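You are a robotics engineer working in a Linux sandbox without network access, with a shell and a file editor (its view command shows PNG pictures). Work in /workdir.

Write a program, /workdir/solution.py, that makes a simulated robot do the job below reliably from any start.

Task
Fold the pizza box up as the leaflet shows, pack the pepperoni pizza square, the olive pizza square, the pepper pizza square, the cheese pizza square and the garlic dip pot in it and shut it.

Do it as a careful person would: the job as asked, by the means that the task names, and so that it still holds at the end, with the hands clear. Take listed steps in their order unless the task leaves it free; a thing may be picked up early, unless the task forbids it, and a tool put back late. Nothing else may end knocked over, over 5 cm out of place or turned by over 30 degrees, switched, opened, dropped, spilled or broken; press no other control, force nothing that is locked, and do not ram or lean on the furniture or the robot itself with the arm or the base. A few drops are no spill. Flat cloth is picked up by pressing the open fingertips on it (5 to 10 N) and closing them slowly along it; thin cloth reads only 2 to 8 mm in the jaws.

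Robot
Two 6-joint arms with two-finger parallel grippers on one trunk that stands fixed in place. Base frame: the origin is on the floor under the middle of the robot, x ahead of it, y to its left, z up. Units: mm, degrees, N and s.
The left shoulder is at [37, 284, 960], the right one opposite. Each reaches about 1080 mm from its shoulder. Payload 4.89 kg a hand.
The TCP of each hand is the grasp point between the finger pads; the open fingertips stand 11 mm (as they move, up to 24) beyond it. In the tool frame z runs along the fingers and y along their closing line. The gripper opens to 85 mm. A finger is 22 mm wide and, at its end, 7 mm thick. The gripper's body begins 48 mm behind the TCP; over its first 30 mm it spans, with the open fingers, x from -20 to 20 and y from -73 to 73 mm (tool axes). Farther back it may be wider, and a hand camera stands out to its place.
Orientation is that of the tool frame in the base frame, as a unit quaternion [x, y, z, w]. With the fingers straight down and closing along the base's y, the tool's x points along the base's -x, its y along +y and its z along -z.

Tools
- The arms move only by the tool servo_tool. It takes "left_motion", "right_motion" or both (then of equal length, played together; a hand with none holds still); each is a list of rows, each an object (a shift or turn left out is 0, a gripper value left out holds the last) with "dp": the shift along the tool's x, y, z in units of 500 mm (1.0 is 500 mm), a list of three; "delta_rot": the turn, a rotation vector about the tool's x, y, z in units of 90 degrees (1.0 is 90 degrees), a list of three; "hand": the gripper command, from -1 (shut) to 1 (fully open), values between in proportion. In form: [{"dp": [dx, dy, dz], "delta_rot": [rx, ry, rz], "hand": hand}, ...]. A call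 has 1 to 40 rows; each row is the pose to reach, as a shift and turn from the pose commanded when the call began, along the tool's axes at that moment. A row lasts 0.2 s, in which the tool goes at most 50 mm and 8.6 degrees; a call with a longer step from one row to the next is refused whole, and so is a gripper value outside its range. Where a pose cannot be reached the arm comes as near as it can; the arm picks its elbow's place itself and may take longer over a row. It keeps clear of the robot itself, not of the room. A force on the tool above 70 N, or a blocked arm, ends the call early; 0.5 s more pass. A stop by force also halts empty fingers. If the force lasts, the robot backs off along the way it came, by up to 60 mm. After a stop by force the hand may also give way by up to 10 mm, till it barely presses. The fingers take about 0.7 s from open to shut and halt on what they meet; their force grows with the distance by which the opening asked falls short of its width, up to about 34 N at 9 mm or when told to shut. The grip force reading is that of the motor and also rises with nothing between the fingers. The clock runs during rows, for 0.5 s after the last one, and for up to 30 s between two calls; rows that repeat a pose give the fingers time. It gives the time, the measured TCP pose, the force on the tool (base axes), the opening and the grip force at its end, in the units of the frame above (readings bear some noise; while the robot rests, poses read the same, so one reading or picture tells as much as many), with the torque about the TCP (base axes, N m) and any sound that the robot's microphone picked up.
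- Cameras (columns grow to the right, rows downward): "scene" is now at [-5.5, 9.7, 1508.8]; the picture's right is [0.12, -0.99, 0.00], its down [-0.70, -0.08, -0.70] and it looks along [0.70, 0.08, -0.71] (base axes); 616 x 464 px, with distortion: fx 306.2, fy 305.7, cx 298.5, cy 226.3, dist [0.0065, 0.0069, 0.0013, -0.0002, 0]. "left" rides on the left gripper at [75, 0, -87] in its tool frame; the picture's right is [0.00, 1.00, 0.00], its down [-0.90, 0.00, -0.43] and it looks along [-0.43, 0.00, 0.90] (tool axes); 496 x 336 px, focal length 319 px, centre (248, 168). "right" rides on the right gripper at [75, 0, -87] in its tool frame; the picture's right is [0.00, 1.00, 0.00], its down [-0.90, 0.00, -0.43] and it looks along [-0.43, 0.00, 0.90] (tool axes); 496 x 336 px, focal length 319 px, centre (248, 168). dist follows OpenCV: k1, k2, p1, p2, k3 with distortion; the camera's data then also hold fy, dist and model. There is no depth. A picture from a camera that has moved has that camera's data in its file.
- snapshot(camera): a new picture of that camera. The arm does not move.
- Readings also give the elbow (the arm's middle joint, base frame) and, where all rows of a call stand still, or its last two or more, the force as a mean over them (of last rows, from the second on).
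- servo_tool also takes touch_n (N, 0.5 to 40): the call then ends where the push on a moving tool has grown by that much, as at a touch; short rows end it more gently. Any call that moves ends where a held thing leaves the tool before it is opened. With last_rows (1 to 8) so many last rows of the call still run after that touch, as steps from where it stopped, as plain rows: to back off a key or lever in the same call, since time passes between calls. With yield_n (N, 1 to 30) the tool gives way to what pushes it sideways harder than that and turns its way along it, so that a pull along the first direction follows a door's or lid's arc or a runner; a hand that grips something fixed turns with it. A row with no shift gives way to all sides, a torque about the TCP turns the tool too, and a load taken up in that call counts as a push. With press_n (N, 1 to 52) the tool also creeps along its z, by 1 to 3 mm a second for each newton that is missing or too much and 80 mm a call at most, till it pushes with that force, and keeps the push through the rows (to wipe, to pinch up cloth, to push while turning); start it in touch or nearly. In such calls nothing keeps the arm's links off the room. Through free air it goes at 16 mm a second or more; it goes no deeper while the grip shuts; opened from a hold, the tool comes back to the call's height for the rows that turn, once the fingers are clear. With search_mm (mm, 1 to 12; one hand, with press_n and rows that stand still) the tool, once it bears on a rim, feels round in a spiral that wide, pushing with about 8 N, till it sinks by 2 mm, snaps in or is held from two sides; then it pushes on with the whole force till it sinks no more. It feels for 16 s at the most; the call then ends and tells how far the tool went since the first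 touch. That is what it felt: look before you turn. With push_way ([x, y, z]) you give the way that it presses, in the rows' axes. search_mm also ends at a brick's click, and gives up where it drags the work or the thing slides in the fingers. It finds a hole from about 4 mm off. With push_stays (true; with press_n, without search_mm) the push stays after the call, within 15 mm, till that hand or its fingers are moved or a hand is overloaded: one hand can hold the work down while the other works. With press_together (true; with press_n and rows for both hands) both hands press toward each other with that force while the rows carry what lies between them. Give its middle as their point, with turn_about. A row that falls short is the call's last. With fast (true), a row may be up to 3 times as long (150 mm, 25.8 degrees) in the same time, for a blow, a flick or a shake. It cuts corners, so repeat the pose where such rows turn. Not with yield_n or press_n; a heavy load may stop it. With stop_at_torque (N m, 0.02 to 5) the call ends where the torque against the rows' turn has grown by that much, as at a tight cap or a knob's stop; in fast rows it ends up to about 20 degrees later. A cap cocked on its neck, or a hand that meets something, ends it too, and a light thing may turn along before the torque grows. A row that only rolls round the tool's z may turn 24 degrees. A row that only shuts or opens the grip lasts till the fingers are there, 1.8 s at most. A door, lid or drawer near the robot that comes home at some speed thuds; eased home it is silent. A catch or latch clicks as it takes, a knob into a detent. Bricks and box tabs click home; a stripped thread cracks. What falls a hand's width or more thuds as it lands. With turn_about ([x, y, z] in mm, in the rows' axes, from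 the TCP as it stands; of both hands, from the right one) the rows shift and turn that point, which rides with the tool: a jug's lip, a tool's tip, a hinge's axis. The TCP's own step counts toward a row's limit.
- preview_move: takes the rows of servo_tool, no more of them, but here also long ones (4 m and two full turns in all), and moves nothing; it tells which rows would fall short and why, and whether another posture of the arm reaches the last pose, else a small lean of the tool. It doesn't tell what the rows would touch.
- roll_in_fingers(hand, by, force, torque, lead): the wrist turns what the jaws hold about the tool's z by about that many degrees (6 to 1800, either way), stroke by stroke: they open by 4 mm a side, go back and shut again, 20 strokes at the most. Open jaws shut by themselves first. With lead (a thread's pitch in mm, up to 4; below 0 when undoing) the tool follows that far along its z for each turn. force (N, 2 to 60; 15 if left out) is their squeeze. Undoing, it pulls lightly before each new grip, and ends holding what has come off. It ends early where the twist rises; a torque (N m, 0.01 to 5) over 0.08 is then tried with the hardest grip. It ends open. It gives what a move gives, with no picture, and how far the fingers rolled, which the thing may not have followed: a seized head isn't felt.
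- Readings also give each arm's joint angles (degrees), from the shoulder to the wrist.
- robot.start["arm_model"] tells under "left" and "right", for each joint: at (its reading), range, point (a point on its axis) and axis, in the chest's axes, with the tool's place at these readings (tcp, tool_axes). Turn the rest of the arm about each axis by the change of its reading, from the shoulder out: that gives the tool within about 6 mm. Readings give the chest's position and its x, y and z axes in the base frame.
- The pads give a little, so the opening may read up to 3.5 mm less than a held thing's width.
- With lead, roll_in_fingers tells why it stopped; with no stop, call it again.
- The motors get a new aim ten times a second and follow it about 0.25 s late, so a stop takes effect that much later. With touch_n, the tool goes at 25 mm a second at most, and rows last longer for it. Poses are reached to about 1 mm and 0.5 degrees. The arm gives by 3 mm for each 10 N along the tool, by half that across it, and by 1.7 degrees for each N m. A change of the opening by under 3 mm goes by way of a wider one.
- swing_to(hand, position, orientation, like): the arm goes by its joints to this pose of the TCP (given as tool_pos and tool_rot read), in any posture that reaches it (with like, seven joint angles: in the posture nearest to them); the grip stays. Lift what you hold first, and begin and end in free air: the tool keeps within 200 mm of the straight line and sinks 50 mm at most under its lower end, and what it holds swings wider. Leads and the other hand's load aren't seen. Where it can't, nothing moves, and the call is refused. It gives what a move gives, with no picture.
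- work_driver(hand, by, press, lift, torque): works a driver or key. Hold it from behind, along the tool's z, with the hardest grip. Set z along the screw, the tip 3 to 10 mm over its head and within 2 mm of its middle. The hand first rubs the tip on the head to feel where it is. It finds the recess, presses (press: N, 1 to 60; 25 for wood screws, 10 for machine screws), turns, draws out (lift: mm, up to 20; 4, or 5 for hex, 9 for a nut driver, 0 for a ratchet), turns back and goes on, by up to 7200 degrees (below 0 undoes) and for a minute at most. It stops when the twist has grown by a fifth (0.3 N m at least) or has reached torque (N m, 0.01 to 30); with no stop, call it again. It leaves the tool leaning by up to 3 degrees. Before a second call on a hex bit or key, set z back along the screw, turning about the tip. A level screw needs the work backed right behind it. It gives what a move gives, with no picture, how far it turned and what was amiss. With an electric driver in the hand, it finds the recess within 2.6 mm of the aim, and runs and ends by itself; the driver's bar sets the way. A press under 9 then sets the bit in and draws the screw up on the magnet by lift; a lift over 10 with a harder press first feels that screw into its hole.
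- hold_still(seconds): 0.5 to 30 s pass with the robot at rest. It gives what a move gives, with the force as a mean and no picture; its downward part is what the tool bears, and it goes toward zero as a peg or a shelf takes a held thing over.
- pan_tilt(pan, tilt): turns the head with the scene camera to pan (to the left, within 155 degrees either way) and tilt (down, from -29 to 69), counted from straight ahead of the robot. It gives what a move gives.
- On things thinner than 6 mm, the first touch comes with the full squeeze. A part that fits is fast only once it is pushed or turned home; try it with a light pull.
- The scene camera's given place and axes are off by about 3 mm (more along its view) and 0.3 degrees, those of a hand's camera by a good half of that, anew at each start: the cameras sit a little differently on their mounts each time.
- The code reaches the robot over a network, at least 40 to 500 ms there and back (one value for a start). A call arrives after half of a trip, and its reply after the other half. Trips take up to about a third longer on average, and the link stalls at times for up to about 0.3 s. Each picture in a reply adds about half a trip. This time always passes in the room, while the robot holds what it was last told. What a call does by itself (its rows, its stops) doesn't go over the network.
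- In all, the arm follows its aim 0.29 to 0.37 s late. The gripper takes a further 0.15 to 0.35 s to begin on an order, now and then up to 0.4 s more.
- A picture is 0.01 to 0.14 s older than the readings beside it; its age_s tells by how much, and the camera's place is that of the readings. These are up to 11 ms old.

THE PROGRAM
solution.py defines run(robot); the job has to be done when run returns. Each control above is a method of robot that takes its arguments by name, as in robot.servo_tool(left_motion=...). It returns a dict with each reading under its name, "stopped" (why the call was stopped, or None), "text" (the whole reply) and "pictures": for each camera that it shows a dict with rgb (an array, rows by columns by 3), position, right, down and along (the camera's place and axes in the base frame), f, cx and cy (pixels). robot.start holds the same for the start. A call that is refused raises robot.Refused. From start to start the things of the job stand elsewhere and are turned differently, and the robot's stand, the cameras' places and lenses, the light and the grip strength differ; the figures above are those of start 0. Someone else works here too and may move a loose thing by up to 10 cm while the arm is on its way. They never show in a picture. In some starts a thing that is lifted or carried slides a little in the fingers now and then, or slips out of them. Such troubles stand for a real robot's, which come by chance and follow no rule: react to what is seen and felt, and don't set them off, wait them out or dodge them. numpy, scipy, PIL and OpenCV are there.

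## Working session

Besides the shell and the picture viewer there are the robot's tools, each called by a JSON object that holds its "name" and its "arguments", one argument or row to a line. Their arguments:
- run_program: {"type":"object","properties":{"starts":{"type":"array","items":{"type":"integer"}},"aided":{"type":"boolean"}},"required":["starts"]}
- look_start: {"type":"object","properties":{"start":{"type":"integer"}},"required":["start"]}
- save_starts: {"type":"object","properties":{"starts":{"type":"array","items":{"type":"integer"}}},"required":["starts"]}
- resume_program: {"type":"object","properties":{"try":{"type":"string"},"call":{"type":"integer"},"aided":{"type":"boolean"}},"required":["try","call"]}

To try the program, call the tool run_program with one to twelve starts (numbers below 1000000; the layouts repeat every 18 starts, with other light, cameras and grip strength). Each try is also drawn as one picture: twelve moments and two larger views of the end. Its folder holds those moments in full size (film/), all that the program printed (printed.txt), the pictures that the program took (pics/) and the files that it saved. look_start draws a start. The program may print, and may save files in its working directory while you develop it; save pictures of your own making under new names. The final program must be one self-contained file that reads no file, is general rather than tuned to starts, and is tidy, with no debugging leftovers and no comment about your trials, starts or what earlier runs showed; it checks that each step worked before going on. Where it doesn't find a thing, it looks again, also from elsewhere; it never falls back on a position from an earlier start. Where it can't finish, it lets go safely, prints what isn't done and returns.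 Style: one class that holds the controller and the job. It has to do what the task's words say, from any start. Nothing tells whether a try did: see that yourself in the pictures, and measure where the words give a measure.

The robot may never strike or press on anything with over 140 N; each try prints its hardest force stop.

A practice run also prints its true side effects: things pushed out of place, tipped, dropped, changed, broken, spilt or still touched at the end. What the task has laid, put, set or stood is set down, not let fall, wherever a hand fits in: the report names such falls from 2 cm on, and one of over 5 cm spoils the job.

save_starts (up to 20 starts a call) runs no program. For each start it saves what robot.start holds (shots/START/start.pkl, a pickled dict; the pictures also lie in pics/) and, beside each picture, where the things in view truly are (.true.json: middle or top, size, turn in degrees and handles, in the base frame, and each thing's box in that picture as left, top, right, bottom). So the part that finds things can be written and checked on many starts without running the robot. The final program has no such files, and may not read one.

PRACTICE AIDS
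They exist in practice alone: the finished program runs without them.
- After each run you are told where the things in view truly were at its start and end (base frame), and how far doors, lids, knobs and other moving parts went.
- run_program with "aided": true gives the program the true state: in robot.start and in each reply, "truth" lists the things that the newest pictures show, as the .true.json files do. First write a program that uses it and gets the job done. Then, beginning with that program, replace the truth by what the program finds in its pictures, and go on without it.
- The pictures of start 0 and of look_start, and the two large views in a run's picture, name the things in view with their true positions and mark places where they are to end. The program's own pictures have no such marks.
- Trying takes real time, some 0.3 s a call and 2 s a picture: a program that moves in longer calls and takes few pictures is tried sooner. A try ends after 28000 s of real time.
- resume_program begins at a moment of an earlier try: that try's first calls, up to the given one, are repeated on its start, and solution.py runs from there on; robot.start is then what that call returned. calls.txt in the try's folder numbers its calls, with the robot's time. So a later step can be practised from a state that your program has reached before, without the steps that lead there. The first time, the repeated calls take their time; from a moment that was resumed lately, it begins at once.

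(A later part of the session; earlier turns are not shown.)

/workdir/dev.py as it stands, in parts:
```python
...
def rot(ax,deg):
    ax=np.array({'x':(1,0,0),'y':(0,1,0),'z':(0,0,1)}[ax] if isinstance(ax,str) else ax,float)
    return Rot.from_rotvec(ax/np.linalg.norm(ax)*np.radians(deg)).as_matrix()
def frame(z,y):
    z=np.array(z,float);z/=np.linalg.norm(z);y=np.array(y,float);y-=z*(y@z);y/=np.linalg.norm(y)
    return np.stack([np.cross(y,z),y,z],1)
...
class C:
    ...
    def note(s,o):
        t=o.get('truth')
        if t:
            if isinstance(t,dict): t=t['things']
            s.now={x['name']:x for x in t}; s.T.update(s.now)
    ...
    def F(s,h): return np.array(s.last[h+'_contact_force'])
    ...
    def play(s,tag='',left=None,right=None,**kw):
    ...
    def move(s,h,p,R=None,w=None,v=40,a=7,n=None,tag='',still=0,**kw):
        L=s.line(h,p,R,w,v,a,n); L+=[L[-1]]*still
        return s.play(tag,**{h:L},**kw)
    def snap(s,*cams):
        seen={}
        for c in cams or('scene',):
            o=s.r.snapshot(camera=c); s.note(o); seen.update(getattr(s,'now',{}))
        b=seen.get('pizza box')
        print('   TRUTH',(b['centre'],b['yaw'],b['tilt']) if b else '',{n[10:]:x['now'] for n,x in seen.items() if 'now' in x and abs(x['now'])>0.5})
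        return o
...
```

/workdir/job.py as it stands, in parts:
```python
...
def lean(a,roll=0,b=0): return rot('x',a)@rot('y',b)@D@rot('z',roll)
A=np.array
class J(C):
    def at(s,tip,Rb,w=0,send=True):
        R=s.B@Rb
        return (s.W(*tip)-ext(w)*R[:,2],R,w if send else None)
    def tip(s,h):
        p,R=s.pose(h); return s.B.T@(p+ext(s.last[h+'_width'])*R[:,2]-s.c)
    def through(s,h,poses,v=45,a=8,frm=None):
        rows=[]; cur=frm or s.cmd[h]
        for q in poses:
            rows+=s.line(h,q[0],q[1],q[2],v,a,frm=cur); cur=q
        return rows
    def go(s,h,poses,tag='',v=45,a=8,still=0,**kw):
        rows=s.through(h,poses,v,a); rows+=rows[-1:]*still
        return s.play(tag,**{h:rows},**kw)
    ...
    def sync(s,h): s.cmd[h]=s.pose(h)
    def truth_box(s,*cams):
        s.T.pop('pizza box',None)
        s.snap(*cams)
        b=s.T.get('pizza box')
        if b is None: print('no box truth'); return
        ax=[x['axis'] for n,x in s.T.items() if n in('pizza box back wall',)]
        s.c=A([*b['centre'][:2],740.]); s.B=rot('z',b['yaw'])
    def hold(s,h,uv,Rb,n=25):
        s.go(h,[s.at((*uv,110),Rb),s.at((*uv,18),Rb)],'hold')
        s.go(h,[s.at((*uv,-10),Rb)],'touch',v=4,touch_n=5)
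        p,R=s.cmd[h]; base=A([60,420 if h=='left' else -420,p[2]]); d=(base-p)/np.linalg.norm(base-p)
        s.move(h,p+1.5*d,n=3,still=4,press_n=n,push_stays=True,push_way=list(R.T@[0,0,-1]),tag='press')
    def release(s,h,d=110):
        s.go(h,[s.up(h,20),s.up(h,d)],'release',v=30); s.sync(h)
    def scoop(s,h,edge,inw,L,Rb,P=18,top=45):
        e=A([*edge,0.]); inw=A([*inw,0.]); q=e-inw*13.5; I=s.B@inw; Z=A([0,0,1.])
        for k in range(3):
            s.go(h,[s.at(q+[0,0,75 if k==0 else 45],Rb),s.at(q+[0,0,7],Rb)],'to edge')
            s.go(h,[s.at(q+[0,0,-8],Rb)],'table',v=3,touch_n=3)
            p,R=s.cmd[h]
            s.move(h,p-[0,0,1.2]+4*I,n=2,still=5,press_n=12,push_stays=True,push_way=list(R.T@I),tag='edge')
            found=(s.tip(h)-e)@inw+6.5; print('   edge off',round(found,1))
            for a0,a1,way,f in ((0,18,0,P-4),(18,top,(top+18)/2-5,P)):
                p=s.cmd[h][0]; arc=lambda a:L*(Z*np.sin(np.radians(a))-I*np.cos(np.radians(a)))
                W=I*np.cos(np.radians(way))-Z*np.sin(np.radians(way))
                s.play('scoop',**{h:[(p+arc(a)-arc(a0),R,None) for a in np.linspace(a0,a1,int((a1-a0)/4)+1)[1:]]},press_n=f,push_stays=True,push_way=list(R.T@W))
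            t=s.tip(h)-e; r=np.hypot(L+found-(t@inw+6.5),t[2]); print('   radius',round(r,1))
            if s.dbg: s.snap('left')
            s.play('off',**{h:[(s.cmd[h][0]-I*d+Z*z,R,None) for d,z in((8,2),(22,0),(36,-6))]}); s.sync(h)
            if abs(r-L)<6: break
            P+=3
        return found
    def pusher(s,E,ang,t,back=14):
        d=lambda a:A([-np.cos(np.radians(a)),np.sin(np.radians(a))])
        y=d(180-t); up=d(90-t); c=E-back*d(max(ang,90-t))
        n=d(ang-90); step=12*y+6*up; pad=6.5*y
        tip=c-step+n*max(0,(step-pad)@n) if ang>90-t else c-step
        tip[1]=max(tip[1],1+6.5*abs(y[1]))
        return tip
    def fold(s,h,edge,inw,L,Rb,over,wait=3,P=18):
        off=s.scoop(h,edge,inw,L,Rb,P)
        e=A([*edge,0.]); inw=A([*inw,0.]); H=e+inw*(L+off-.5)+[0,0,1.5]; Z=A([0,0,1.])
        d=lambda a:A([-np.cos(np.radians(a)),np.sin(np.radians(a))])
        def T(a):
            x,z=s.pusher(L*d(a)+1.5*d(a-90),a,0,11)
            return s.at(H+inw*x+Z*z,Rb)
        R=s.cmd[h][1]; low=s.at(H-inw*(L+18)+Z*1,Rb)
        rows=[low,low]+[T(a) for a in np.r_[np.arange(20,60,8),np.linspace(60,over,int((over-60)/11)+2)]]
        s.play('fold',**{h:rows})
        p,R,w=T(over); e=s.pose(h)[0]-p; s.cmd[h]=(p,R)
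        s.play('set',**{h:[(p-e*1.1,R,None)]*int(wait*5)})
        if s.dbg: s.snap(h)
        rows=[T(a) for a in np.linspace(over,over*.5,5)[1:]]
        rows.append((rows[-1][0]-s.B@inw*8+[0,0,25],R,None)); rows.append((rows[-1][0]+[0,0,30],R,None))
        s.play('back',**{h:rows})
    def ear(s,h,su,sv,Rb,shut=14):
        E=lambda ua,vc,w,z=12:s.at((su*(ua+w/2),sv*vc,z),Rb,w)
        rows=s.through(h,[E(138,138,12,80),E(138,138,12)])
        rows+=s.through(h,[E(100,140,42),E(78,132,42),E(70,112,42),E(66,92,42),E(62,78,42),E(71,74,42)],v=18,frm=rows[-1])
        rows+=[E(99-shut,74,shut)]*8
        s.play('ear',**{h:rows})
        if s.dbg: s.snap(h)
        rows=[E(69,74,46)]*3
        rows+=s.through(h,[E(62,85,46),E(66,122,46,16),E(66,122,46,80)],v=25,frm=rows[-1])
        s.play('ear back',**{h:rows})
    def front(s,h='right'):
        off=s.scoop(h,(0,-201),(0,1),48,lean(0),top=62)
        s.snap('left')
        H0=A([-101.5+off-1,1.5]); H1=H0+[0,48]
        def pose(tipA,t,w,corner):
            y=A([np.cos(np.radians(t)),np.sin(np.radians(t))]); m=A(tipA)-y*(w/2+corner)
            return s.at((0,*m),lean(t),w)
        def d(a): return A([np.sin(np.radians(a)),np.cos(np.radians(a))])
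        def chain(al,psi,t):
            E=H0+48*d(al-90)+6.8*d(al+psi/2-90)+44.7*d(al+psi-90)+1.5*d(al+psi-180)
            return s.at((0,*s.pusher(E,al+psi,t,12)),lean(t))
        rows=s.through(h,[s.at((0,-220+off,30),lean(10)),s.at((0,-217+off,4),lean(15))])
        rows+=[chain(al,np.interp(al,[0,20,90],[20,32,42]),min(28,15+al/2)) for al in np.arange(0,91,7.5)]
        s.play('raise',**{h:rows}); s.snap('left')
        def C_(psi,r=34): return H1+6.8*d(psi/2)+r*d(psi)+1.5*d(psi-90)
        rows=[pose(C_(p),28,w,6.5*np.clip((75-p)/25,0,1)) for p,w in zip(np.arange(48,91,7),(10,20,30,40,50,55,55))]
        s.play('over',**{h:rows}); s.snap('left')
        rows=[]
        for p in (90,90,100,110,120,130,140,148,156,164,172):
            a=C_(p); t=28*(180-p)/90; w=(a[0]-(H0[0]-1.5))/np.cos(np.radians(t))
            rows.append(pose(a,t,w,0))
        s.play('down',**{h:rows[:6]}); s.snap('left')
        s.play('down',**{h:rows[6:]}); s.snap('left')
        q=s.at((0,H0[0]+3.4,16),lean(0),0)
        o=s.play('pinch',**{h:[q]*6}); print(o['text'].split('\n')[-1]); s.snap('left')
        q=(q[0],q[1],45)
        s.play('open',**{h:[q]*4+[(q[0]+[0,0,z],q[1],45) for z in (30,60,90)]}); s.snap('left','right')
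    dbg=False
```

```bash
cd /workdir && cat > solution.py <<'E'
import sys; sys.path.insert(0,'/workdir')
from job import *
def run(robot):
    c=J(robot); c.c=A([741.3,178,740.]); c.B=rot('z',5); c.v=False; h='left'
    I=c.B@[1,0,0]
    def ang():
        o=robot.snapshot(camera='left'); c.note(o)
        return round(48*np.sin(np.radians(c.now['pizza box left side']['now'])),1)
    c.go(h,[c.at((-160,15,80),lean(0,90))])
    for name,t,w,P in (('back',0,0,12),('back',0,0,7),('back',0,0,18),('back',4,0,12),('back',-4,0,12),('pad',6,50,12),('pad',6,50,7),('pad',6,50,18),('pad',14,50,12)):
        Rb=lean(0,90,-t); du=-6.5 if w==0 else 26; dz=0 if w==0 else 32*np.sin(np.radians(t))
        q=A([-144.5+du-8,15,dz])
        c.go(h,[c.at(q+[0,0,7],Rb,w)],still=2)
        c.go(h,[c.at(q+[0,0,-8],Rb,w)],v=3,touch_n=3)
        p,R=c.cmd[h]
        c.move(h,p-[0,0,1.2]+4*I,n=2,still=5,press_n=P,push_stays=True,push_way=list(R.T@I))
        p0=c.pose(h)[0]; out=f"{name} t{t} P{P} {c.tip(h)} F{(c.B.T@c.F(h))[::2]}"
        p=c.cmd[h][0]
        for z in (5,11):
            c.move(h,p+[0,0,z]+I*(z*z/96),n=2)
            out+=f" | d{(c.B.T@(c.pose(h)[0]-p0))[::2]} F{(c.B.T@c.F(h))[::2]} edge {ang()}"
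        print(out)
        c.move(h,c.cmd[h][0]-I*18+[0,0,3]); c.sync(h)
E
```

```text
(no output)
```

{"name": "resume_program", "arguments": {
  "try": "013_start7",
  "call": 3,
  "aided": true
}}

```text
start 7: the program ran to its end; ended at 121 s after 73 calls; force stops 0; side effects: pizza box is still touched; picture: runs/019_start7/film.png
truly, at the start (base frame, mm): pizza box middle [740.0, 178.0, 741.0], turned 5.0 degrees; pepperoni pizza square middle [740.0, -124.0, 754.0], turned -89.0 degrees; pizza box inside top [739.0, 180.0, 743.0], turned 5.0 degrees; olive pizza square middle [738.0, -212.0, 754.0], turned -94.0 degrees; pepper pizza square middle [840.0, -127.0, 754.0], turned -96.0 degrees; cheese pizza square middle [837.0, -215.0, 754.0], turned -90.0 degrees; garlic dip pot middle [936.0, -174.0, 754.0], turned -92.0 degrees; pizza box left side middle [619.0, 168.0, 741.0], turned to 0.0 degrees (shut 90.0, open 0.0); pizza box left back ear middle [609.0, 293.0, 741.0], turned to 0.0 degrees (shut 90.0, open 0.0); pizza box left front ear middle [630.0, 41.0, 741.0], turned to -0.0 degrees (shut 90.0, open 0.0); pizza box back wall middle [729.0, 303.0, 741.0], turned to -0.0 degrees (shut 90.0, open 0.0); pizza box front wall middle [750.0, 53.0, 741.0], turned to -0.0 degrees (shut 90.0, open 0.0); pizza box wall top middle [752.0, 25.0, 741.0], turned to 0.0 degrees (shut 90.0, open 0.0); pizza box left lid wing middle [608.0, 417.0, 741.0], turned to 0.0 degrees (shut 90.0, open 0.0); pizza box inner wall middle [755.0, -1.0, 741.0], turned to 0.0 degrees (shut 90.0, open 0.0); pizza box lid middle [719.0, 423.0, 741.0], turned to 0.0 degrees (shut 90.0, open 0.0)
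truly, at the end (base frame, mm): pizza box middle [745.0, 178.0, 741.0], turned 4.0 degrees; pepperoni pizza square middle [740.0, -124.0, 754.0], turned -89.0 degrees; pizza box inside top [745.0, 180.0, 743.0], turned 4.0 degrees; pepper pizza square middle [840.0, -127.0, 754.0], turned -96.0 degrees; pizza box left side middle [624.0, 171.0, 741.0], turned to 0.0 degrees (shut 90.0, open 0.0); pizza box front wall middle [753.0, 53.0, 741.0], turned to 0.0 degrees (shut 90.0, open 0.0); pizza box left back ear middle [617.0, 296.0, 742.0], turned to 0.1 degrees (shut 90.0, open 0.0); pizza box right side middle [865.0, 186.0, 742.0], turned to 0.0 degrees (shut 90.0, open 0.0); pizza box wall top middle [754.0, 26.0, 742.0], turned to -0.0 degrees (shut 90.0, open 0.0); pizza box left front ear middle [632.0, 44.0, 742.0], turned to 0.0 degrees (shut 90.0, open 0.0); pizza box inner wall middle [756.0, -1.0, 742.0], turned to -0.0 degrees (shut 90.0, open 0.0); pizza box back wall middle [737.0, 304.0, 741.0], turned to 0.0 degrees (shut 90.0, open 0.0); pizza box right back ear middle [857.0, 311.0, 742.0], turned to 0.1 degrees (shut 90.0, open 0.0); pizza box left lid wing middle [618.0, 421.0, 742.0], turned to 0.0 degrees (shut 90.0, open 0.0); pizza box lid middle [729.0, 424.0, 742.0], turned to -0.0 degrees (shut 90.0, open 0.0); pizza box right lid wing middle [840.0, 434.0, 742.0], turned to 0.0 degrees (shut 90.0, open 0.0)
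truly, parts that move: pizza box left side turns from 90 (shut) to 0 (open) degrees: 0 at the start, 0 to 10.4 on the way, 0 at the end; pizza box left back ear turns from 90 (shut) to 0 (open) degrees: 0 at the start, 0 to 0.1 on the way, 0.1 at the end; pizza box left front ear turns from 90 (shut) to 0 (open) degrees: -0 at the start, -0 to -0 on the way, 0 at the end; pizza box back wall turns from 90 (shut) to 0 (open) degrees: -0 at the start, -0 to -0 on the way, 0 at the end; pizza box front wall turns from 90 (shut) to 0 (open) degrees: -0 at the start, -0 to -0 on the way, 0 at the end; pizza box wall top turns from 90 (shut) to 0 (open) degrees: 0 at the start, 0 to 0 on the way, -0 at the end; pizza box left lid wing turns from 90 (shut) to 0 (open) degrees: 0 at the start, 0 to 0 on the way, 0 at the end; pizza box inner wall turns from 90 (shut) to 0 (open) degrees: 0 at the start, 0 to 0 on the way, -0 at the end
back t0 P12 [-150.6   14.8   -0.2] F[-11.7   7.2] | d[1.2 1.7] F[-9.3 -1.1] edge 1.7 | d[2.2 7.9] F[-9.4 -2.2] edge 7.8
back t0 P7 [-149.6   16.1   -0.2] F[-5.   6.5] | d[0.4 2.1] F[-6.6 -1. ] edge 1.9 | d[1.  6.5] F[-6.8 -2.1] edge 6.7
back t0 P18 [-147.9   15.9    0. ] F[-16.6   8.3] | d[0.9 0.9] F[-12.8  -1.3] edge 1.1 | d[1.7 7.5] F[-13.9  -1.5] edge 7.8
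back t4 P12 [-147.4   15.4    0.2] F[-10.   7.] | d[0.7 1.3] F[-12.3  -0.5] edge 1.4 | d[1.3 6.6] F[-10.7  -1.4] edge 7.0
back t-4 P12 [-147.6   14.8    0.1] F[-10.7   7.9] | d[0.5 1.9] F[-9.1 -0.5] edge 1.9 | d[1.1 6.9] F[-10.9  -1.5] edge 6.9
pad t6 P12 [-115.5   12.3    2.9] F[-11.5   3.2] | d[0.2 2.4] F[-12.3  -0.3] edge 2.6 | d[0.8 7.5] F[-11.4  -2.2] edge 7.7
pad t6 P7 [-118.3   13.     3. ] F[-2.4  4.6] | d[2. 3.] F[-4.4 -1.8] edge 2.6 | d[4.9 9.5] F[ 0.1 -0.2] edge 0.3
pad t6 P18 [-114.6   14.     2.6] F[-16.7   4.3] | d[0.4 2.5] F[-14.9  -0.5] edge 2.3 | d[1.5 8.3] F[-15.6  -1.4] edge 8.3
pad t14 P12 [-114.5   15.1    7.2] F[-8.8  3.9] | d[0.4 2.8] F[-10.8   0.1] edge 2.8 | d[1.1 8.6] F[-11.8  -2. ] edge 8.7
```

```bash
cd /workdir
python - <<'E'
s=open('job.py').read()
old=s[s.index("    def scoop("):s.index("    def pusher(")]
new='''    def scoop(s,h,edge,inw,L,Rb,P=15,top=45):
        e=A([*edge,0.]); inw=A([*inw,0.]); q=e-inw*13.5; I=s.B@inw; Z=A([0,0,1.]); o='left' if h=='right' else 'right'
        sn=lambda a:np.sin(np.radians(a)); cs=lambda a:np.cos(np.radians(a))
        tt=lambda a:I*cs(a)-Z*sn(a); nn=lambda a:I*sn(a)+Z*cs(a); give=A([1/4.,1/4.,1/2.2])
        path=lambda a:-L*tt(a)+give*(P*tt(a)+4*min(1,a/15)*nn(a))
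        for k in range(3):
            s.go(h,[s.at(q+[0,0,75 if k==0 else 45],Rb),s.at(q+[0,0,7],Rb)],'to edge')
            s.go(h,[s.at(q+[0,0,-8],Rb)],'table',v=3,touch_n=3)
            p,R=s.cmd[h]; z0=s.pose(h)[0][2]
            s.move(h,p-[0,0,.7]+4*I,n=2,still=5,press_n=12,push_stays=True,push_way=list(R.T@I),tag='edge')
            found=(s.tip(h)-e)@inw+6.5; h0=s.pose(o)[0]; a0=0; ok=True
            for a1 in np.linspace(0,top,int(top/15)+1)[1:]:
                p=s.cmd[h][0]; f=-s.F(h)@tt(a0); p=p+give*tt(a0)*np.clip(P-f,-5,7)-path(a0)
                s.play('scoop',**{h:[(p+path(a),R,None) for a in np.linspace(a0,a1,5)]})
                a0=np.degrees(np.arcsin(min(1,(s.pose(h)[0][2]-z0)/L))); f=-s.F(h)@tt(a0)
                print(f'   seg {a0:.0f} f {f:.1f}',end='')
                if f<4: ok=False; break
            p=s.cmd[h][0]
            s.play('off',**{h:[(p-I*d+Z*z,R,None) for d,z in((8,2),(22,0),(36,-6))]}); s.sync(h)
            moved=(s.pose(o)[0]-h0)@I; print(f'   found {found:.1f} holder moved {moved:.1f}')
            if ok: break
            P+=2
        return found+moved
'''
s=s.replace(old,new).replace("wait=3,P=18)","wait=3,P=15)")
old=s[s.index("        def C_(psi"):s.index("    dbg=False")]
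new='''        def grip(a,t,w): return pose(H0+a-[0,1.5],t,w,0)
        rows=s.through(h,[grip((3,72),36,20),grip((3,66),44,44),grip((3,61),44,44),grip((3,61),44,44)],v=15)
        s.play('over',**{h:rows}); s.snap('left')
        rows=s.through(h,[grip((16,60),33,36),grip((28,53),20,30)],v=8)
        s.play('upright',**{h:rows+rows[-1:]}); s.snap('left')
        rows=s.through(h,[grip((29,40),6,30),grip((29.5,22),0,30)],v=7)
        s.play('down',**{h:rows}); s.snap('left')
        rows=[grip((22,22),0,22),grip((14,22),0,14),grip((7,22),0,6)]+[grip((4,22),0,0)]*5
        s.play('pinch',**{h:rows}); s.snap('left')
        rows=[grip((11,22),0,14)]*3+[grip((11,z),0,14) for z in (40,60,80)]
        s.play('open',**{h:rows}); s.snap('left','right')
'''
s=s.replace(old,new)
s=s.replace("""        rows+=[chain(al,np.interp(al,[0,20,90],[20,32,42]),min(28,15+al/2)) for al in np.arange(0,91,7.5)]
""","""        rows+=[chain(al,np.interp(al,[0,20,66],[30,45,78]),min(30,15+al/2),np.interp(al,[0,30,66],[12,12,18])) for al in np.linspace(0,66,11)]
""").replace("def chain(al,psi,t):","def chain(al,psi,t,back):").replace("s.pusher(E,al+psi,t,12)","s.pusher(E,al+psi,t,back)")
s=s.replace("H0=A([-101.5+off-1,1.5])","H0=A([-101.5+off-.5,1.5])")
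open('job.py','w').write(s)
s=open('dev.py').read()
s=s.replace("print('   TRUTH',(b['centre'],b['yaw'],b['tilt']) if b else '',{n[10:]:x['now'] for n,x in seen.items() if 'now' in x and abs(x['now'])>0.5})",
"print('   TRUTH',(*b['centre'],b['yaw'],b['tilt']) if b else '',*[''.join(w[0] for w in n[10:].split()).upper()+'=%.0f'%x['now'] for n,x in sorted(seen.items()) if 'now' in x and abs(x['now'])>2])")
open('dev.py','w').write(s)
s=open('solution.py').read()
E
cat > solution.py <<'E'
import sys; sys.path.insert(0,'/workdir')
from job import *
def run(robot):
    c=J(robot); c.c=A([741.3,178,740.]); c.B=rot('z',5); c.dbg=True
    c.cmd['right']=(c.cmd['right'][0]-[0,0,8],c.cmd['right'][1]); c.v=False
    c.fold('left',(-144.5,15),(1,0),48,lean(0,90),150)
    c.fold('left',(144.5,15),(-1,0),48,lean(0,90),150)
    c.truth_box('left'); c.dbg=False
    c.ear('left',1,1,lean(0,90)); c.ear('left',-1,1,lean(0,90))
    c.go('left',[c.at((0,150,160),lean(0,90))]); c.truth_box('left','scene')
    c.release('right',80); c.go('right',[c.at((0,-160,110),lean(25,-90))])
    c.hold('left',(0,45),lean(-20,90))
    c.ear('right',1,-1,lean(25,-90)); c.ear('right',-1,-1,lean(0,-90))
    c.go('right',[c.at((0,-215,90),lean(0))])
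    c.truth_box('left','right'); c.v=True
    c.front()
E
```

```text
(no output)
```

{"name": "resume_program", "arguments": {
  "try": "013_start7",
  "call": 3,
  "aided": true
}}

```text
start 7: the program ran to its end; ended at 182 s after 77 calls; force stops 0; side effects: pizza box is still touched; picture: runs/020_start7/film.png
truly, at the start (base frame, mm): pizza box middle [740.0, 178.0, 741.0], turned 5.0 degrees; pepperoni pizza square middle [740.0, -124.0, 754.0], turned -89.0 degrees; pizza box inside top [739.0, 180.0, 743.0], turned 5.0 degrees; olive pizza square middle [738.0, -212.0, 754.0], turned -94.0 degrees; pepper pizza square middle [840.0, -127.0, 754.0], turned -96.0 degrees; cheese pizza square middle [837.0, -215.0, 754.0], turned -90.0 degrees; garlic dip pot middle [936.0, -174.0, 754.0], turned -92.0 degrees; pizza box left side middle [619.0, 168.0, 741.0], turned to 0.0 degrees (shut 90.0, open 0.0); pizza box left back ear middle [609.0, 293.0, 741.0], turned to 0.0 degrees (shut 90.0, open 0.0); pizza box left front ear middle [630.0, 41.0, 741.0], turned to -0.0 degrees (shut 90.0, open 0.0); pizza box back wall middle [729.0, 303.0, 741.0], turned to -0.0 degrees (shut 90.0, open 0.0); pizza box front wall middle [750.0, 53.0, 741.0], turned to -0.0 degrees (shut 90.0, open 0.0); pizza box wall top middle [752.0, 25.0, 741.0], turned to 0.0 degrees (shut 90.0, open 0.0); pizza box left lid wing middle [608.0, 417.0, 741.0], turned to 0.0 degrees (shut 90.0, open 0.0); pizza box inner wall middle [755.0, -1.0, 741.0], turned to 0.0 degrees (shut 90.0, open 0.0); pizza box lid middle [719.0, 423.0, 741.0], turned to 0.0 degrees (shut 90.0, open 0.0)
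truly, at the end (base frame, mm): pizza box middle [717.0, 144.0, 741.0], turned 13.0 degrees; pepperoni pizza square middle [740.0, -125.0, 754.0], turned -89.0 degrees; pizza box inside top [717.0, 145.0, 743.0], turned 13.0 degrees; pepper pizza square middle [840.0, -128.0, 754.0], turned -96.0 degrees; garlic dip pot middle [936.0, -175.0, 754.0], turned -92.0 degrees; pizza box back wall middle [688.0, 266.0, 741.0], turned to 0.2 degrees (shut 90.0, open 0.0); pizza box left front ear middle [672.0, 31.0, 769.0], turned to 88.1 degrees (shut 90.0, open 0.0); pizza box left back ear middle [610.0, 240.0, 767.0], turned to 39.6 degrees (shut 90.0, open 0.0); pizza box front wall middle [747.0, 21.0, 742.0], turned to -0.0 degrees (shut 90.0, open 0.0); pizza box left side middle [621.0, 121.0, 765.0], turned to 83.4 degrees (shut 90.0, open 0.0); pizza box wall top middle [753.0, -5.0, 742.0], turned to -0.0 degrees (shut 90.0, open 0.0); pizza box right side middle [834.0, 172.0, 748.0], turned to 16.5 degrees (shut 90.0, open 0.0); pizza box right back ear middle [804.0, 293.0, 748.0], turned to -0.6 degrees (shut 90.0, open 0.0); pizza box inner wall middle [759.0, -31.0, 742.0], turned to 0.0 degrees (shut 90.0, open 0.0); pizza box right front ear middle [863.0, 48.0, 748.0], turned to -0.1 degrees (shut 90.0, open 0.0); pizza box lid middle [660.0, 383.0, 742.0], turned to -0.1 degrees (shut 90.0, open 0.0)
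truly, parts that move: pizza box left side turns from 90 (shut) to 0 (open) degrees: 0 at the start, 0 to 144.5 on the way, 83.4 at the end; pizza box left back ear turns from 90 (shut) to 0 (open) degrees: 0 at the start, -22.9 to 75.5 on the way, 39.6 at the end; pizza box left front ear turns from 90 (shut) to 0 (open) degrees: -0 at the start, -22.9 to 160.6 on the way, 88.1 at the end; pizza box back wall turns from 90 (shut) to 0 (open) degrees: -0 at the start, -0 to 0.2 on the way, 0.2 at the end; pizza box front wall turns from 90 (shut) to 0 (open) degrees: -0 at the start, -0 to 0.4 on the way, -0 at the end; pizza box wall top turns from 90 (shut) to 0 (open) degrees: 0 at the start, -0.1 to 0 on the way, -0 at the end; pizza box left lid wing turns from 90 (shut) to 0 (open) degrees: 0 at the start, 0 to 0 on the way, 0 at the end; pizza box inner wall turns from 90 (shut) to 0 (open) degrees: 0 at the start, 0 to 0 on the way, 0 at the end
34 table r at[  -0.5 -214.8   25.9] e[-0.5 -0.3  9.9] F[-1.1  0.4  2.5] w0 oF[-2.2 -0.2 25. ] TOUCH
136 edge r at[   0.4 -193.9   26.8] e[ 0.7 17.   2.4] F[ 0.3 -1.6  1.8] w0 oF[-2.7  0.6 24.9] 
138 scoop r at[  -0.3 -183.8   37.6] e[-0.6  6.2 -1.4] F[ 0.6 -0.8  0.4] w0 oF[-2.3  0.2 25.8] 
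   seg 14 f 0.8140 off r at[   0.7 -218.8   31.8] e[1.  1.  0.2] F[1.2 0.5 0.9] w0 oF[-2.2  0.8 26.7] 
   found 13.5 holder moved -0.0
142 to edge r at[  -0.1 -215.4   30. ] e[-0.1 -0.9 -1. ] F[ 0.9 -0.4  1.1] w0 oF[-3.  -0.5 26.3] 
144 table r at[  -0.9 -216.5   26.1] e[-0.9 -2.  10.1] F[0.5 0.6 1.2] w0 oF[-3.5  0.1 26. ] TOUCH
146 edge r at[  -1.3 -194.5   26.7] e[-0.3 18.1  1.7] F[-0.7 -1.2  3.2] w0 oF[-3.2  0.9 24.9] 
148 scoop r at[  -1.5 -183.2   37.9] e[-0.3  7.5 -0.4] F[ 0.1 -0.3 -0.5] w0 oF[-2.7  0.5 25.2] 
   seg 14 f 0.2150 off r at[  -0.8 -218.4   32.8] e[0.7 0.8 0.9] F[-0.4  0.6  0.7] w0 oF[-1.8 -0.1 25. ] 
   found 13.1 holder moved 0.0
151 to edge r at[   0.8 -215.5   30.1] e[ 0.8 -1.  -0.9] F[0.4 0.2 0.3] w0 oF[-1.4  0.1 25. ] 
153 table r at[  -0.7 -216.    26.4] e[-0.7 -1.5 10.4] F[ 0.3  0.1 -0.5] w0 oF[-0.5  0.  25. ] TOUCH
155 edge r at[  -0.2 -191.    26.8] e[ 0.5 21.   1. ] F[ 0.6 -3.   3.5] w0 oF[-1.4  0.8 24.9] 
158 scoop r at[   0.9 -181.3   36.8] e[ 1.2  5.7 -1.2] F[0.  0.  0.4] w0 oF[-0.8 -1.6 25.7] 
   seg 13 f 0.1159 off r at[  -2.5 -216.    31.4] e[-3.4  1.3  0.6] F[-1.   0.1  0.4] w0 oF[-1.8 -1.  25.9] 
   found 16.4 holder moved 0.0
   TRUTH (717.0, 144.0, 741.0, 13.0, 0) LBE=40 LFE=88 LS=84 RS=16
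164 raise r at[   2.5 -105.5   82.9] e[ 2.5 -0.3  0.1] F[-0.   0.2 -0.4] w0 oF[-0.6 -0.6 24.9] 
   TRUTH (717.0, 144.0, 741.0, 13.0, 0) LBE=40 LFE=88 LS=83 RS=16
166 over r at[   1.  -113.6   61.6] e[ 1.  -0.1  0.2] F[0.8 0.9 0.5] w44 oF[-1.1 -0.8 24.7] 
   TRUTH (717.0, 144.0, 741.0, 13.0, 0) LBE=40 LFE=88 LS=83 RS=16
170 upright r at[  0.6 -80.   69.3] e[ 0.6 -0.3 -0.6] F[-0.6 -0.7  0. ] w30 oF[-1.4 -0.1 25. ] 
   TRUTH (717.0, 144.0, 741.0, 13.0, 0) LBE=40 LFE=88 LS=83 RS=16
172 down r at[  1.1 -71.8  45.7] e[ 1.1 -0.7  0.3] F[-0.3  1.1 -1.1] w30 oF[-0.3 -0.9 25.6] 
   TRUTH (717.0, 144.0, 741.0, 13.0, 0) LBE=40 LFE=88 LS=83 RS=16
176 pinch r at[  0.5 -81.9  45.9] e[ 0.5 -0.2 -0.1] F[-0.6  0.2  0.8] w0 oF[-0.  -1.3 24.6] 
   TRUTH (717.0, 144.0, 741.0, 13.0, 0) LBE=40 LFE=88 LS=83 RS=16
180 open r at[ -1.6 -81.6 105.1] e[-1.6 -0.   0.9] F[-0.6  0.   0. ] w14 oF[-1.2  0.4 24.9] 
   TRUTH (717.0, 144.0, 741.0, 13.0, 0) LBE=40 LFE=88 LS=83 RS=16
```

```bash
cd /workdir && d=$(ls -d runs/* | tail -1); head -14 $d/printed.txt | cut -c1-210; head -40 $d/calls.txt | tr '\n' ';'; ls $d/film
```

```text
   seg 11 f 10.5   seg 28 f 10.7   seg 44 f 11.1   found 1.0 holder moved 2.3
   TRUTH (743.0, 178.0, 741.0, 4.0, 0) LBE=-23 LFE=-23 LS=144
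   seg 14 f 11.5   seg 28 f 0.6   found 1.6 holder moved 1.3
   seg 15 f 9.3   seg 28 f 13.9   seg 43 f 9.2   found -1.6 holder moved 0.6
   TRUTH (739.0, 178.0, 741.0, 5.0, 0) LFE=-8 LS=83 RS=22
   TRUTH (739.0, 178.0, 741.0, 5.0, 0) LFE=-8 LS=83 RS=22
   TRUTH (718.0, 143.0, 741.0, 14.0, 0) LBE=40 LFE=-8 LS=81 RS=21
   TRUTH (717.0, 144.0, 741.0, 14.0, 0) LBE=40 LFE=88 LS=84 RS=16
132 to edge r at[  -1.7 -212.    32.7] e[-1.7  2.5  1.7] F[0.3 0.1 0.1] w0 oF[-3.3  1.  26.1] 
134 table r at[  -0.5 -214.8   25.9] e[-0.5 -0.3  9.9] F[-1.1  0.4  2.5] w0 oF[-2.2 -0.2 25. ] TOUCH
136 edge r at[   0.4 -193.9   26.8] e[ 0.7 17.   2.4] F[ 0.3 -1.6  1.8] w0 oF[-2.7  0.6 24.9] 
138 scoop r at[  -0.3 -183.8   37.6] e[-0.6  6.2 -1.4] F[ 0.6 -0.8  0.4] w0 oF[-2.3  0.2 25.8] 
   seg 14 f 0.8140 off r at[   0.7 -218.8   31.8] e[1.  1.  0.2] F[1.2 0.5 0.9] w0 oF[-2.2  0.8 26.7] 
   found 13.5 holder moved -0.0
1 4.1 s servo_tool;2 6.1 s servo_tool;3 8.6 s servo_tool;4 12.4 s servo_tool;5 14.5 s servo_tool;6 17.0 s servo_tool;7 19.3 s servo_tool;8 21.3 s servo_tool;9 23.3 s servo_tool;10 25.1 s servo_tool;11 29.7 s servo_tool;12 33.7 s servo_tool;13 34.3 s snapshot;14 36.9 s servo_tool;15 40.0 s servo_tool;16 41.8 s servo_tool;17 44.3 s servo_tool;18 46.4 s servo_tool;19 49.3 s servo_tool;20 50.9 s servo_tool;21 52.5 s servo_tool;22 54.6 s servo_tool;23 57.1 s servo_tool;24 59.3 s servo_tool;25 61.4 s servo_tool;26 63.5 s servo_tool;27 65.1 s servo_tool;28 69.5 s servo_tool;29 73.6 s servo_tool;30 74.1 s snapshot;31 76.7 s servo_tool;32 77.3 s snapshot;33 83.2 s servo_tool;34 86.1 s servo_tool;35 92.4 s servo_tool;36 95.4 s servo_tool;37 97.2 s servo_tool;38 97.7 s snapshot;39 98.4 s snapshot;40 100.3 s servo_tool;00_0s.png
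01_12s.png
02_34s.png
03_46s.png
04_59s.png
05_74s.png
06_98s.png
07_106s.png
08_122s.png
09_136s.png
10_164s.png
11_182s.png
```

```bash
cd /workdir
python - <<'E'
s=open('job.py').read()
old=s[s.index("    def scoop("):s.index("    def pusher(")]
new='''    def padpose(s,e,inw,cam,x,z,t=5,w=50,side=0):
        Z=A([0,0,1.]); y=inw*cs(t)+Z*sn(t); Rb=frame(inw*sn(t)-Z*cs(t),y)
        if Rb[:,0]@A([*cam,0])<0: Rb=Rb@rot('z',180)
        return s.at(e+inw*x+Z*z+y*w/2,Rb,w)
    def engage(s,h,e,inw,cam,x0,high):
        P=lambda x,z:s.padpose(e,inw,cam,x,z); I=s.B@inw
        s.go(h,([P(x0-8,75)] if high else [])+[P(x0-8,7)],'to edge')
        s.go(h,[P(x0-8,-8)],'table',v=3,touch_n=3)
        p,R=s.cmd[h]
        s.move(h,p-[0,0,.7]+5*I,n=2,still=5,press_n=11,push_stays=True,push_way=list(R.T@I),tag='edge')
        return (s.tip(h)-e)@inw-s.last[h+'_width']/2
    def fold(s,h,edge,inw,L,cam,over,wait=3,first=27):
        e=A([*edge,0.]); inw=A([*inw,0.]); I=s.B@inw; Z=A([0,0,1.]); give=A([1/3.2,1/2.2])
        w3=lambda q:I*q[0]+Z*q[1]; E=lambda a:L*dd(a)+1.5*dd(a-90)
        load=lambda a,f:give*(-f*dd(a)+5*min(1,a/18)*dd(a+90))
        off=s.engage(h,e,inw,cam,0,True)
        p,R=s.cmd[h]; p=p-w3(E(0)+load(0,-s.F(h)@I))
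        rows=[(p+w3(E(a)+load(a,14)),R,None) for a in np.r_[0,np.linspace(0,first,int(first/3.5)+1)]]
        rows+=[(rows[-1][0]+w3(q),R,None) for q in((-8,0),(-18,-2))]
        s.play('lift',**{h:rows}); s.sync(h)
        if s.dbg: s.snap(h)
        for k in range(3):
            o2=s.engage(h,e,inw,cam,off,False)
            a0=.6*(first-15); b0=E(a0)[1]+.9
            def c(a): return E(a)-np.interp(a,[40,80,120],[b0,13,11])*dd(max(a,85))
            hinge=o2-c(a0)[0]
            def path(a): return c(a)+load(a,np.interp(a,[0,40,70],[11,7,0]))
            p,R=s.cmd[h]; p=p-w3(c(a0)+give*[-s.F(h)@I,0])
            s.play('up',**{h:[(p+w3(path(a)),R,None) for a in np.linspace(a0,50,9)]})
            f=-s.F(h)@I; print(f'   off {off:.1f} {o2:.1f} hinge {hinge-L:.1f} f {f:.1f}')
            if f>2: break
            s.move(h,s.cmd[h][0]-I*32); s.sync(h)
        s.play('fold',**{h:[(p+w3(path(a)),R,None) for a in np.linspace(50,over,int((over-50)/10)+2)[1:]]})
        q=s.padpose(e,inw,cam,hinge+c(over)[0],1.5+c(over)[1])[0]; er=s.pose(h)[0]-q; print('   er',s.B.T@er)
        p=s.cmd[h][0]-er*1.15
        if wait: s.play('set',**{h:[(p,R,None)]*int(wait*5)})
        if s.dbg: s.snap(h)
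        p=s.cmd[h][0]-w3(path(over))
        rows=[(p+w3(path(a)),R,None) for a in np.linspace(over,over*.55,5)[1:]]
        rows+=[(rows[-1][0]+w3(q),R,None) for q in((-8,10),(-12,50))]
        s.play('back',**{h:rows}); s.sync(h)
        return hinge-L
'''
s=s.replace(old,new)
old=s[s.rindex("    def fold("):s.index("    def ear(")]
s=s.replace(old,'')
s=s.replace("A=np.array\n","A=np.array\nsn=lambda a:np.sin(np.radians(a)); cs=lambda a:np.cos(np.radians(a)); dd=lambda a:A([-cs(a),sn(a)])\n")
s=s.replace("off=s.scoop(h,(0,-201),(0,1),48,lean(0),top=62)","off=s.fold(h,(0,-201),(0,1),48,(-1,0),80,0,36)")
s=s.replace("rows=s.through(h,[s.at((0,-220+off,30),lean(10)),","rows=s.through(h,[s.at((0,-220+off,70),lean(10)),s.at((0,-220+off,30),lean(10)),")
open('job.py','w').write(s)
E
cat > solution.py <<'E'
import sys; sys.path.insert(0,'/workdir')
from job import *
def run(robot):
    c=J(robot); c.c=A([741.3,178,740.]); c.B=rot('z',5); c.dbg=True
    c.cmd['right']=(c.cmd['right'][0]-[0,0,8],c.cmd['right'][1]); c.v=False
    c.fold('left',(-144.5,28),(1,0),48,(0,1),153)
    c.fold('left',(144.5,28),(-1,0),48,(0,1),153)
    c.truth_box('left'); c.dbg=False
    if min(c.T['pizza box %s side'%k]['now'] for k in('left','right'))<70: return
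    c.ear('left',1,1,lean(0,90)); c.ear('left',-1,1,lean(0,90))
    c.go('left',[c.at((0,150,160),lean(0,90))]); c.truth_box('left','scene')
    c.release('right',80); c.go('right',[c.at((0,-160,110),lean(25,-90))])
    c.hold('left',(0,45),lean(-20,90))
    c.ear('right',1,-1,lean(25,-90)); c.ear('right',-1,-1,lean(0,-90))
    c.go('right',[c.at((0,-215,90),lean(0))])
    c.truth_box('left','right'); c.v=True; c.dbg=True
    c.front()
E
```

```text
(no output)
```

{"name": "resume_program", "arguments": {
  "try": "013_start7",
  "call": 3,
  "aided": true
}}

```text
start 7: the program ran to its end; ended at 176 s after 72 calls; force stops 0; side effects: pizza box is still touched; picture: runs/021_start7/film.png
truly, at the start (base frame, mm): pizza box middle [740.0, 178.0, 741.0], turned 5.0 degrees; pepperoni pizza square middle [740.0, -124.0, 754.0], turned -89.0 degrees; pizza box inside top [739.0, 180.0, 743.0], turned 5.0 degrees; olive pizza square middle [738.0, -212.0, 754.0], turned -94.0 degrees; pepper pizza square middle [840.0, -127.0, 754.0], turned -96.0 degrees; cheese pizza square middle [837.0, -215.0, 754.0], turned -90.0 degrees; garlic dip pot middle [936.0, -174.0, 754.0], turned -92.0 degrees; pizza box left side middle [619.0, 168.0, 741.0], turned to 0.0 degrees (shut 90.0, open 0.0); pizza box left back ear middle [609.0, 293.0, 741.0], turned to 0.0 degrees (shut 90.0, open 0.0); pizza box left front ear middle [630.0, 41.0, 741.0], turned to -0.0 degrees (shut 90.0, open 0.0); pizza box back wall middle [729.0, 303.0, 741.0], turned to -0.0 degrees (shut 90.0, open 0.0); pizza box front wall middle [750.0, 53.0, 741.0], turned to -0.0 degrees (shut 90.0, open 0.0); pizza box wall top middle [752.0, 25.0, 741.0], turned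 to 0.0 degrees (shut 90.0, open 0.0); pizza box left lid wing middle [608.0, 417.0, 741.0], turned to 0.0 degrees (shut 90.0, open 0.0); pizza box inner wall middle [755.0, -1.0, 741.0], turned to 0.0 degrees (shut 90.0, open 0.0); pizza box lid middle [719.0, 423.0, 741.0], turned to 0.0 degrees (shut 90.0, open 0.0)
truly, at the end (base frame, mm): pizza box middle [740.0, 180.0, 741.0], turned 5.0 degrees; pepperoni pizza square middle [740.0, -124.0, 754.0], turned -89.0 degrees; pizza box inside top [740.0, 182.0, 743.0], turned 5.0 degrees; pepper pizza square middle [840.0, -127.0, 754.0], turned -96.0 degrees; garlic dip pot middle [936.0, -174.0, 754.0], turned -92.0 degrees; pizza box back wall middle [728.0, 306.0, 741.0], turned to 0.2 degrees (shut 90.0, open 0.0); pizza box right back ear middle [801.0, 284.0, 766.0], turned to 90.7 degrees (shut 90.0, open 0.0); pizza box left back ear middle [659.0, 272.0, 768.0], turned to 89.3 degrees (shut 90.0, open 0.0); pizza box left front ear middle [680.0, 76.0, 768.0], turned to 90.6 degrees (shut 90.0, open 0.0); pizza box front wall middle [752.0, 55.0, 742.0], turned to 0.6 degrees (shut 90.0, open 0.0); pizza box right side middle [837.0, 190.0, 766.0], turned to 88.4 degrees (shut 90.0, open 0.0); pizza box inner wall middle [757.0, 6.0, 757.0], turned to 37.1 degrees (shut 90.0, open 0.0); pizza box wall top middle [755.0, 28.0, 742.0], turned to 1.7 degrees (shut 90.0, open 0.0); pizza box left side middle [642.0, 171.0, 766.0], turned to 85.2 degrees (shut 90.0, open 0.0); pizza box right front ear middle [851.0, 63.0, 765.0], turned to -3.4 degrees (shut 90.0, open 0.0); pizza box lid middle [717.0, 426.0, 742.0], turned to -0.2 degrees (shut 90.0, open 0.0)
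truly, parts that move: pizza box left side turns from 90 (shut) to 0 (open) degrees: 0 at the start, 0 to 150.1 on the way, 85.2 at the end; pizza box left back ear turns from 90 (shut) to 0 (open) degrees: 0 at the start, -41.5 to 161.8 on the way, 89.3 at the end; pizza box left front ear turns from 90 (shut) to 0 (open) degrees: -0 at the start, -41.5 to 165.3 on the way, 90.6 at the end; pizza box back wall turns from 90 (shut) to 0 (open) degrees: -0 at the start, -0 to 0.2 on the way, 0.2 at the end; pizza box front wall turns from 90 (shut) to 0 (open) degrees: -0 at the start, -0.2 to 1.1 on the way, 0.6 at the end; pizza box wall top turns from 90 (shut) to 0 (open) degrees: 0 at the start, -1 to 15.1 on the way, 1.7 at the end; pizza box left lid wing turns from 90 (shut) to 0 (open) degrees: 0 at the start, 0 to 0 on the way, 0 at the end; pizza box inner wall turns from 90 (shut) to 0 (open) degrees: 0 at the start, -0.7 to 75.4 on the way, 37.1 at the end
40.0, 178.0, 741.0, 5.0, 0) LBE=89 LFE=-18 LS=85 RBE=91 RFE=-28 RS=86
   TRUTH (740.0, 178.0, 741.0, 5.0, 0) LBE=89 LFE=91 LS=85 RBE=91 RFE=-3 RS=88
130 to edge r at[  -1.7 -185.1   30.1] e[-1.7  0.9  0.3] F[ 0.7  0.9 -0.8] w50 oF[-0.7  0.1 25.8] 
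132 table r at[  -0.1 -186.5   23.4] e[-0.1 -0.6  8.6] F[-0.5  0.5  2. ] w50 oF[-0.3 -1.6 25.6] TOUCH
134 edge r at[  -0.3 -176.8   22.9] e[-0.3  4.7  0.8] F[ -0.2 -10.4   2.1] w52 oF[-0.1  0.3 25.9] 
138 lift r at[  -0.1 -182.3   47.1] e[0.2 1.5 0.3] F[-0.3  0.1  0.3] w50 oF[-0.3  3.6 24.8] 
   TRUTH (740.0, 180.0, 741.0, 5.0, 0) LBE=89 LFE=91 LS=85 RBE=91 RFE=-3 RS=88
140 to edge r at[   0.1 -186.    30.6] e[0.1 0.1 0.8] F[-0.2 -0.2  0.5] w50 oF[-0.1  3.2 25.3] 
142 table r at[  -0.1 -186.1   23.3] e[-0.1  0.   8.5] F[0.5 0.4 2.3] w50 oF[ 0.3  2.9 25.6] TOUCH
144 edge r at[  -0.4 -175.9   23.1] e[-0.2  5.2  1.2] F[ -0.4 -10.6   1.5] w52 oF[-0.3  3.7 25.4] 
148 up r at[   0.  -163.9   52.1] e[ 0.4 -3.7  3.7] F[ -0.5 -15.4   6.4] w52 oF[-0.2  6.3 24.8] 
   off -0.2 0.7 hinge -1.0 f 15.4
150 fold r at[  -0.3 -137.5   66.7] e[0.1 1.  8.9] F[-2.9 -6.7 17.1] w52 oF[ 0.7  5.3 24.1] 
   er [-0.3  2.1  8.3]
   TRUTH (740.0, 181.0, 741.0, 5.0, 0) IW=75 LBE=89 LFE=91 LS=85 RBE=91 RFE=-3 RS=88 WT=9
153 back r at[   0.8 -173.    95.5] e[1.2 2.5 0.3] F[-0.2 -0.5 -0.1] w49 oF[-1.1  6.3 24.8] 
   TRUTH (740.0, 181.0, 741.0, 5.0, 0) IW=37 LBE=89 LFE=91 LS=85 RBE=91 RFE=-3 RS=88 WT=3
158 raise r at[  -1.9 -123.9   80.6] e[-1.9 -1.3 -2.2] F[-0.4  0.1  0.2] w0 oF[-1.   2.7 25.2] 
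   TRUTH (740.0, 181.0, 741.0, 5.0, 0) IW=37 LBE=89 LFE=91 LS=85 RBE=91 RFE=-3 RS=88
160 over r at[   0.2 -129.6   63. ] e[0.2 1.3 1.6] F[0.  0.1 0.1] w44 oF[-1.   4.3 24.7] 
   TRUTH (740.0, 181.0, 741.0, 5.0, 0) IW=37 LBE=89 LFE=91 LS=85 RBE=91 RFE=-3 RS=88
164 upright r at[ -0.4 -97.2  71.1] e[-0.4 -0.2  1.2] F[0.4 0.7 0.2] w30 oF[-1.   4.2 26.3] 
   TRUTH (740.0, 181.0, 741.0, 5.0, 0) IW=37 LBE=89 LFE=91 LS=85 RBE=91 RFE=-3 RS=88
166 down r at[  1.2 -88.6  45. ] e[ 1.2 -0.2 -0.4] F[0.2 0.3 0. ] w30 oF[-1.7  3.9 26.2] 
   TRUTH (740.0, 180.0, 741.0, 5.0, 0) IW=37 LBE=89 LFE=91 LS=85 RBE=91 RFE=-3 RS=88
170 pinch r at[ -1.1 -97.7  46.4] e[-1.1  1.3  0.4] F[ 0.   0.5 -0.2] w0 oF[-0.7  2.3 24.8] 
   TRUTH (740.0, 180.0, 741.0, 5.0, 0) IW=37 LBE=89 LFE=91 LS=85 RBE=91 RFE=-3 RS=88
174 open r at[ -0.4 -98.1 103. ] e[-0.4  0.8 -1.2] F[ 0.3 -0.1  0. ] w14 oF[-0.6  3.8 24.8] 
   TRUTH (740.0, 180.0, 741.0, 5.0, 0) IW=37 LBE=89 LFE=91 LS=85 RBE=91 RFE=-3 RS=88
```

```bash
cd /workdir && d=$(ls -d runs/* | tail -1); head -c 2300 $d/printed.txt | cut -c1-210
```

```text
   TRUTH (743.0, 178.0, 741.0, 4.0, 0)
   off 0.2 2.3 hinge 1.6 f 14.9
   er [0.7 0.1 3.3]
   TRUTH (744.0, 178.0, 741.0, 4.0, 0) LBE=-42 LFE=-42 LS=150
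   TRUTH (741.0, 178.0, 741.0, 5.0, 0) LFE=-18 LS=86 RS=2
   off -0.5 1.2 hinge 0.6 f 11.6
   er [0.8 0.2 5.1]
   TRUTH (739.0, 178.0, 741.0, 5.0, 0) LFE=-18 LS=86 RBE=-59 RFE=-59 RS=155
   TRUTH (739.0, 178.0, 741.0, 5.0, 0) LFE=-18 LS=86 RBE=-28 RFE=-28 RS=88
   TRUTH (740.0, 178.0, 741.0, 5.0, 0) LBE=89 LFE=-18 LS=85 RBE=91 RFE=-28 RS=86
   TRUTH (740.0, 178.0, 741.0, 5.0, 0) LBE=89 LFE=91 LS=85 RBE=91 RFE=-3 RS=88
130 to edge r at[  -1.7 -185.1   30.1] e[-1.7  0.9  0.3] F[ 0.7  0.9 -0.8] w50 oF[-0.7  0.1 25.8] 
132 table r at[  -0.1 -186.5   23.4] e[-0.1 -0.6  8.6] F[-0.5  0.5  2. ] w50 oF[-0.3 -1.6 25.6] TOUCH
134 edge r at[  -0.3 -176.8   22.9] e[-0.3  4.7  0.8] F[ -0.2 -10.4   2.1] w52 oF[-0.1  0.3 25.9] 
138 lift r at[  -0.1 -182.3   47.1] e[0.2 1.5 0.3] F[-0.3  0.1  0.3] w50 oF[-0.3  3.6 24.8] 
   TRUTH (740.0, 180.0, 741.0, 5.0, 0) LBE=89 LFE=91 LS=85 RBE=91 RFE=-3 RS=88
140 to edge r at[   0.1 -186.    30.6] e[0.1 0.1 0.8] F[-0.2 -0.2  0.5] w50 oF[-0.1  3.2 25.3] 
142 table r at[  -0.1 -186.1   23.3] e[-0.1  0.   8.5] F[0.5 0.4 2.3] w50 oF[ 0.3  2.9 25.6] TOUCH
144 edge r at[  -0.4 -175.9   23.1] e[-0.2  5.2  1.2] F[ -0.4 -10.6   1.5] w52 oF[-0.3  3.7 25.4] 
148 up r at[   0.  -163.9   52.1] e[ 0.4 -3.7  3.7] F[ -0.5 -15.4   6.4] w52 oF[-0.2  6.3 24.8] 
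   off -0.2 0.7 hinge -1.0 f 15.4
150 fold r at[  -0.3 -137.5   66.7] e[0.1 1.  8.9] F[-2.9 -6.7 17.1] w52 oF[ 0.7  5.3 24.1] 
   er [-0.3  2.1  8.3]
   TRUTH (740.0, 181.0, 741.0, 5.0, 0) IW=75 LBE=89 LFE=91 LS=85 RBE=91 RFE=-3 RS=88 WT=9
153 back r at[   0.8 -173.    95.5] e[1.2 2.5 0.3] F[-0.2 -0.5 -0.1] w49 oF[-1.1  6.3 24.8] 
   TRUTH (740.0, 181.0, 741.0, 5.0, 0) IW=37 LBE=89 LFE=91 LS=85 RBE=91 RFE=-3 RS=88 WT=3
158 raise r at[  -1.9 -123.9   80.6] e[-1.9 -1.3 -2.2] F[-0.4  0.1  0.2] w0 oF[-1.   2.7 25.2] 
   TRUTH (740.0, 181.0, 741.0, 5.0, 0) IW=37 LBE=89 LFE=91 LS=85 RBE=91 RFE=-3 RS=88
160 over r at[   0.2 -129.6   63. ] e[0.2 1.3 1.6] F[0.  0.1 0.1] w44 oF[-1.   4.3 24.7] 
   TRUTH (740.0, 181.0, 741.0, 5.0, 0) IW=37 LBE=89 LFE=91 LS=85 RBE=91 RFE=-3 RS=88
164 upright r at[ -0.4 -97.2  71.1] e[-0.4 -0.2  1.2] F[0.4 0.7 0.2] w30 oF[-1.   4
```

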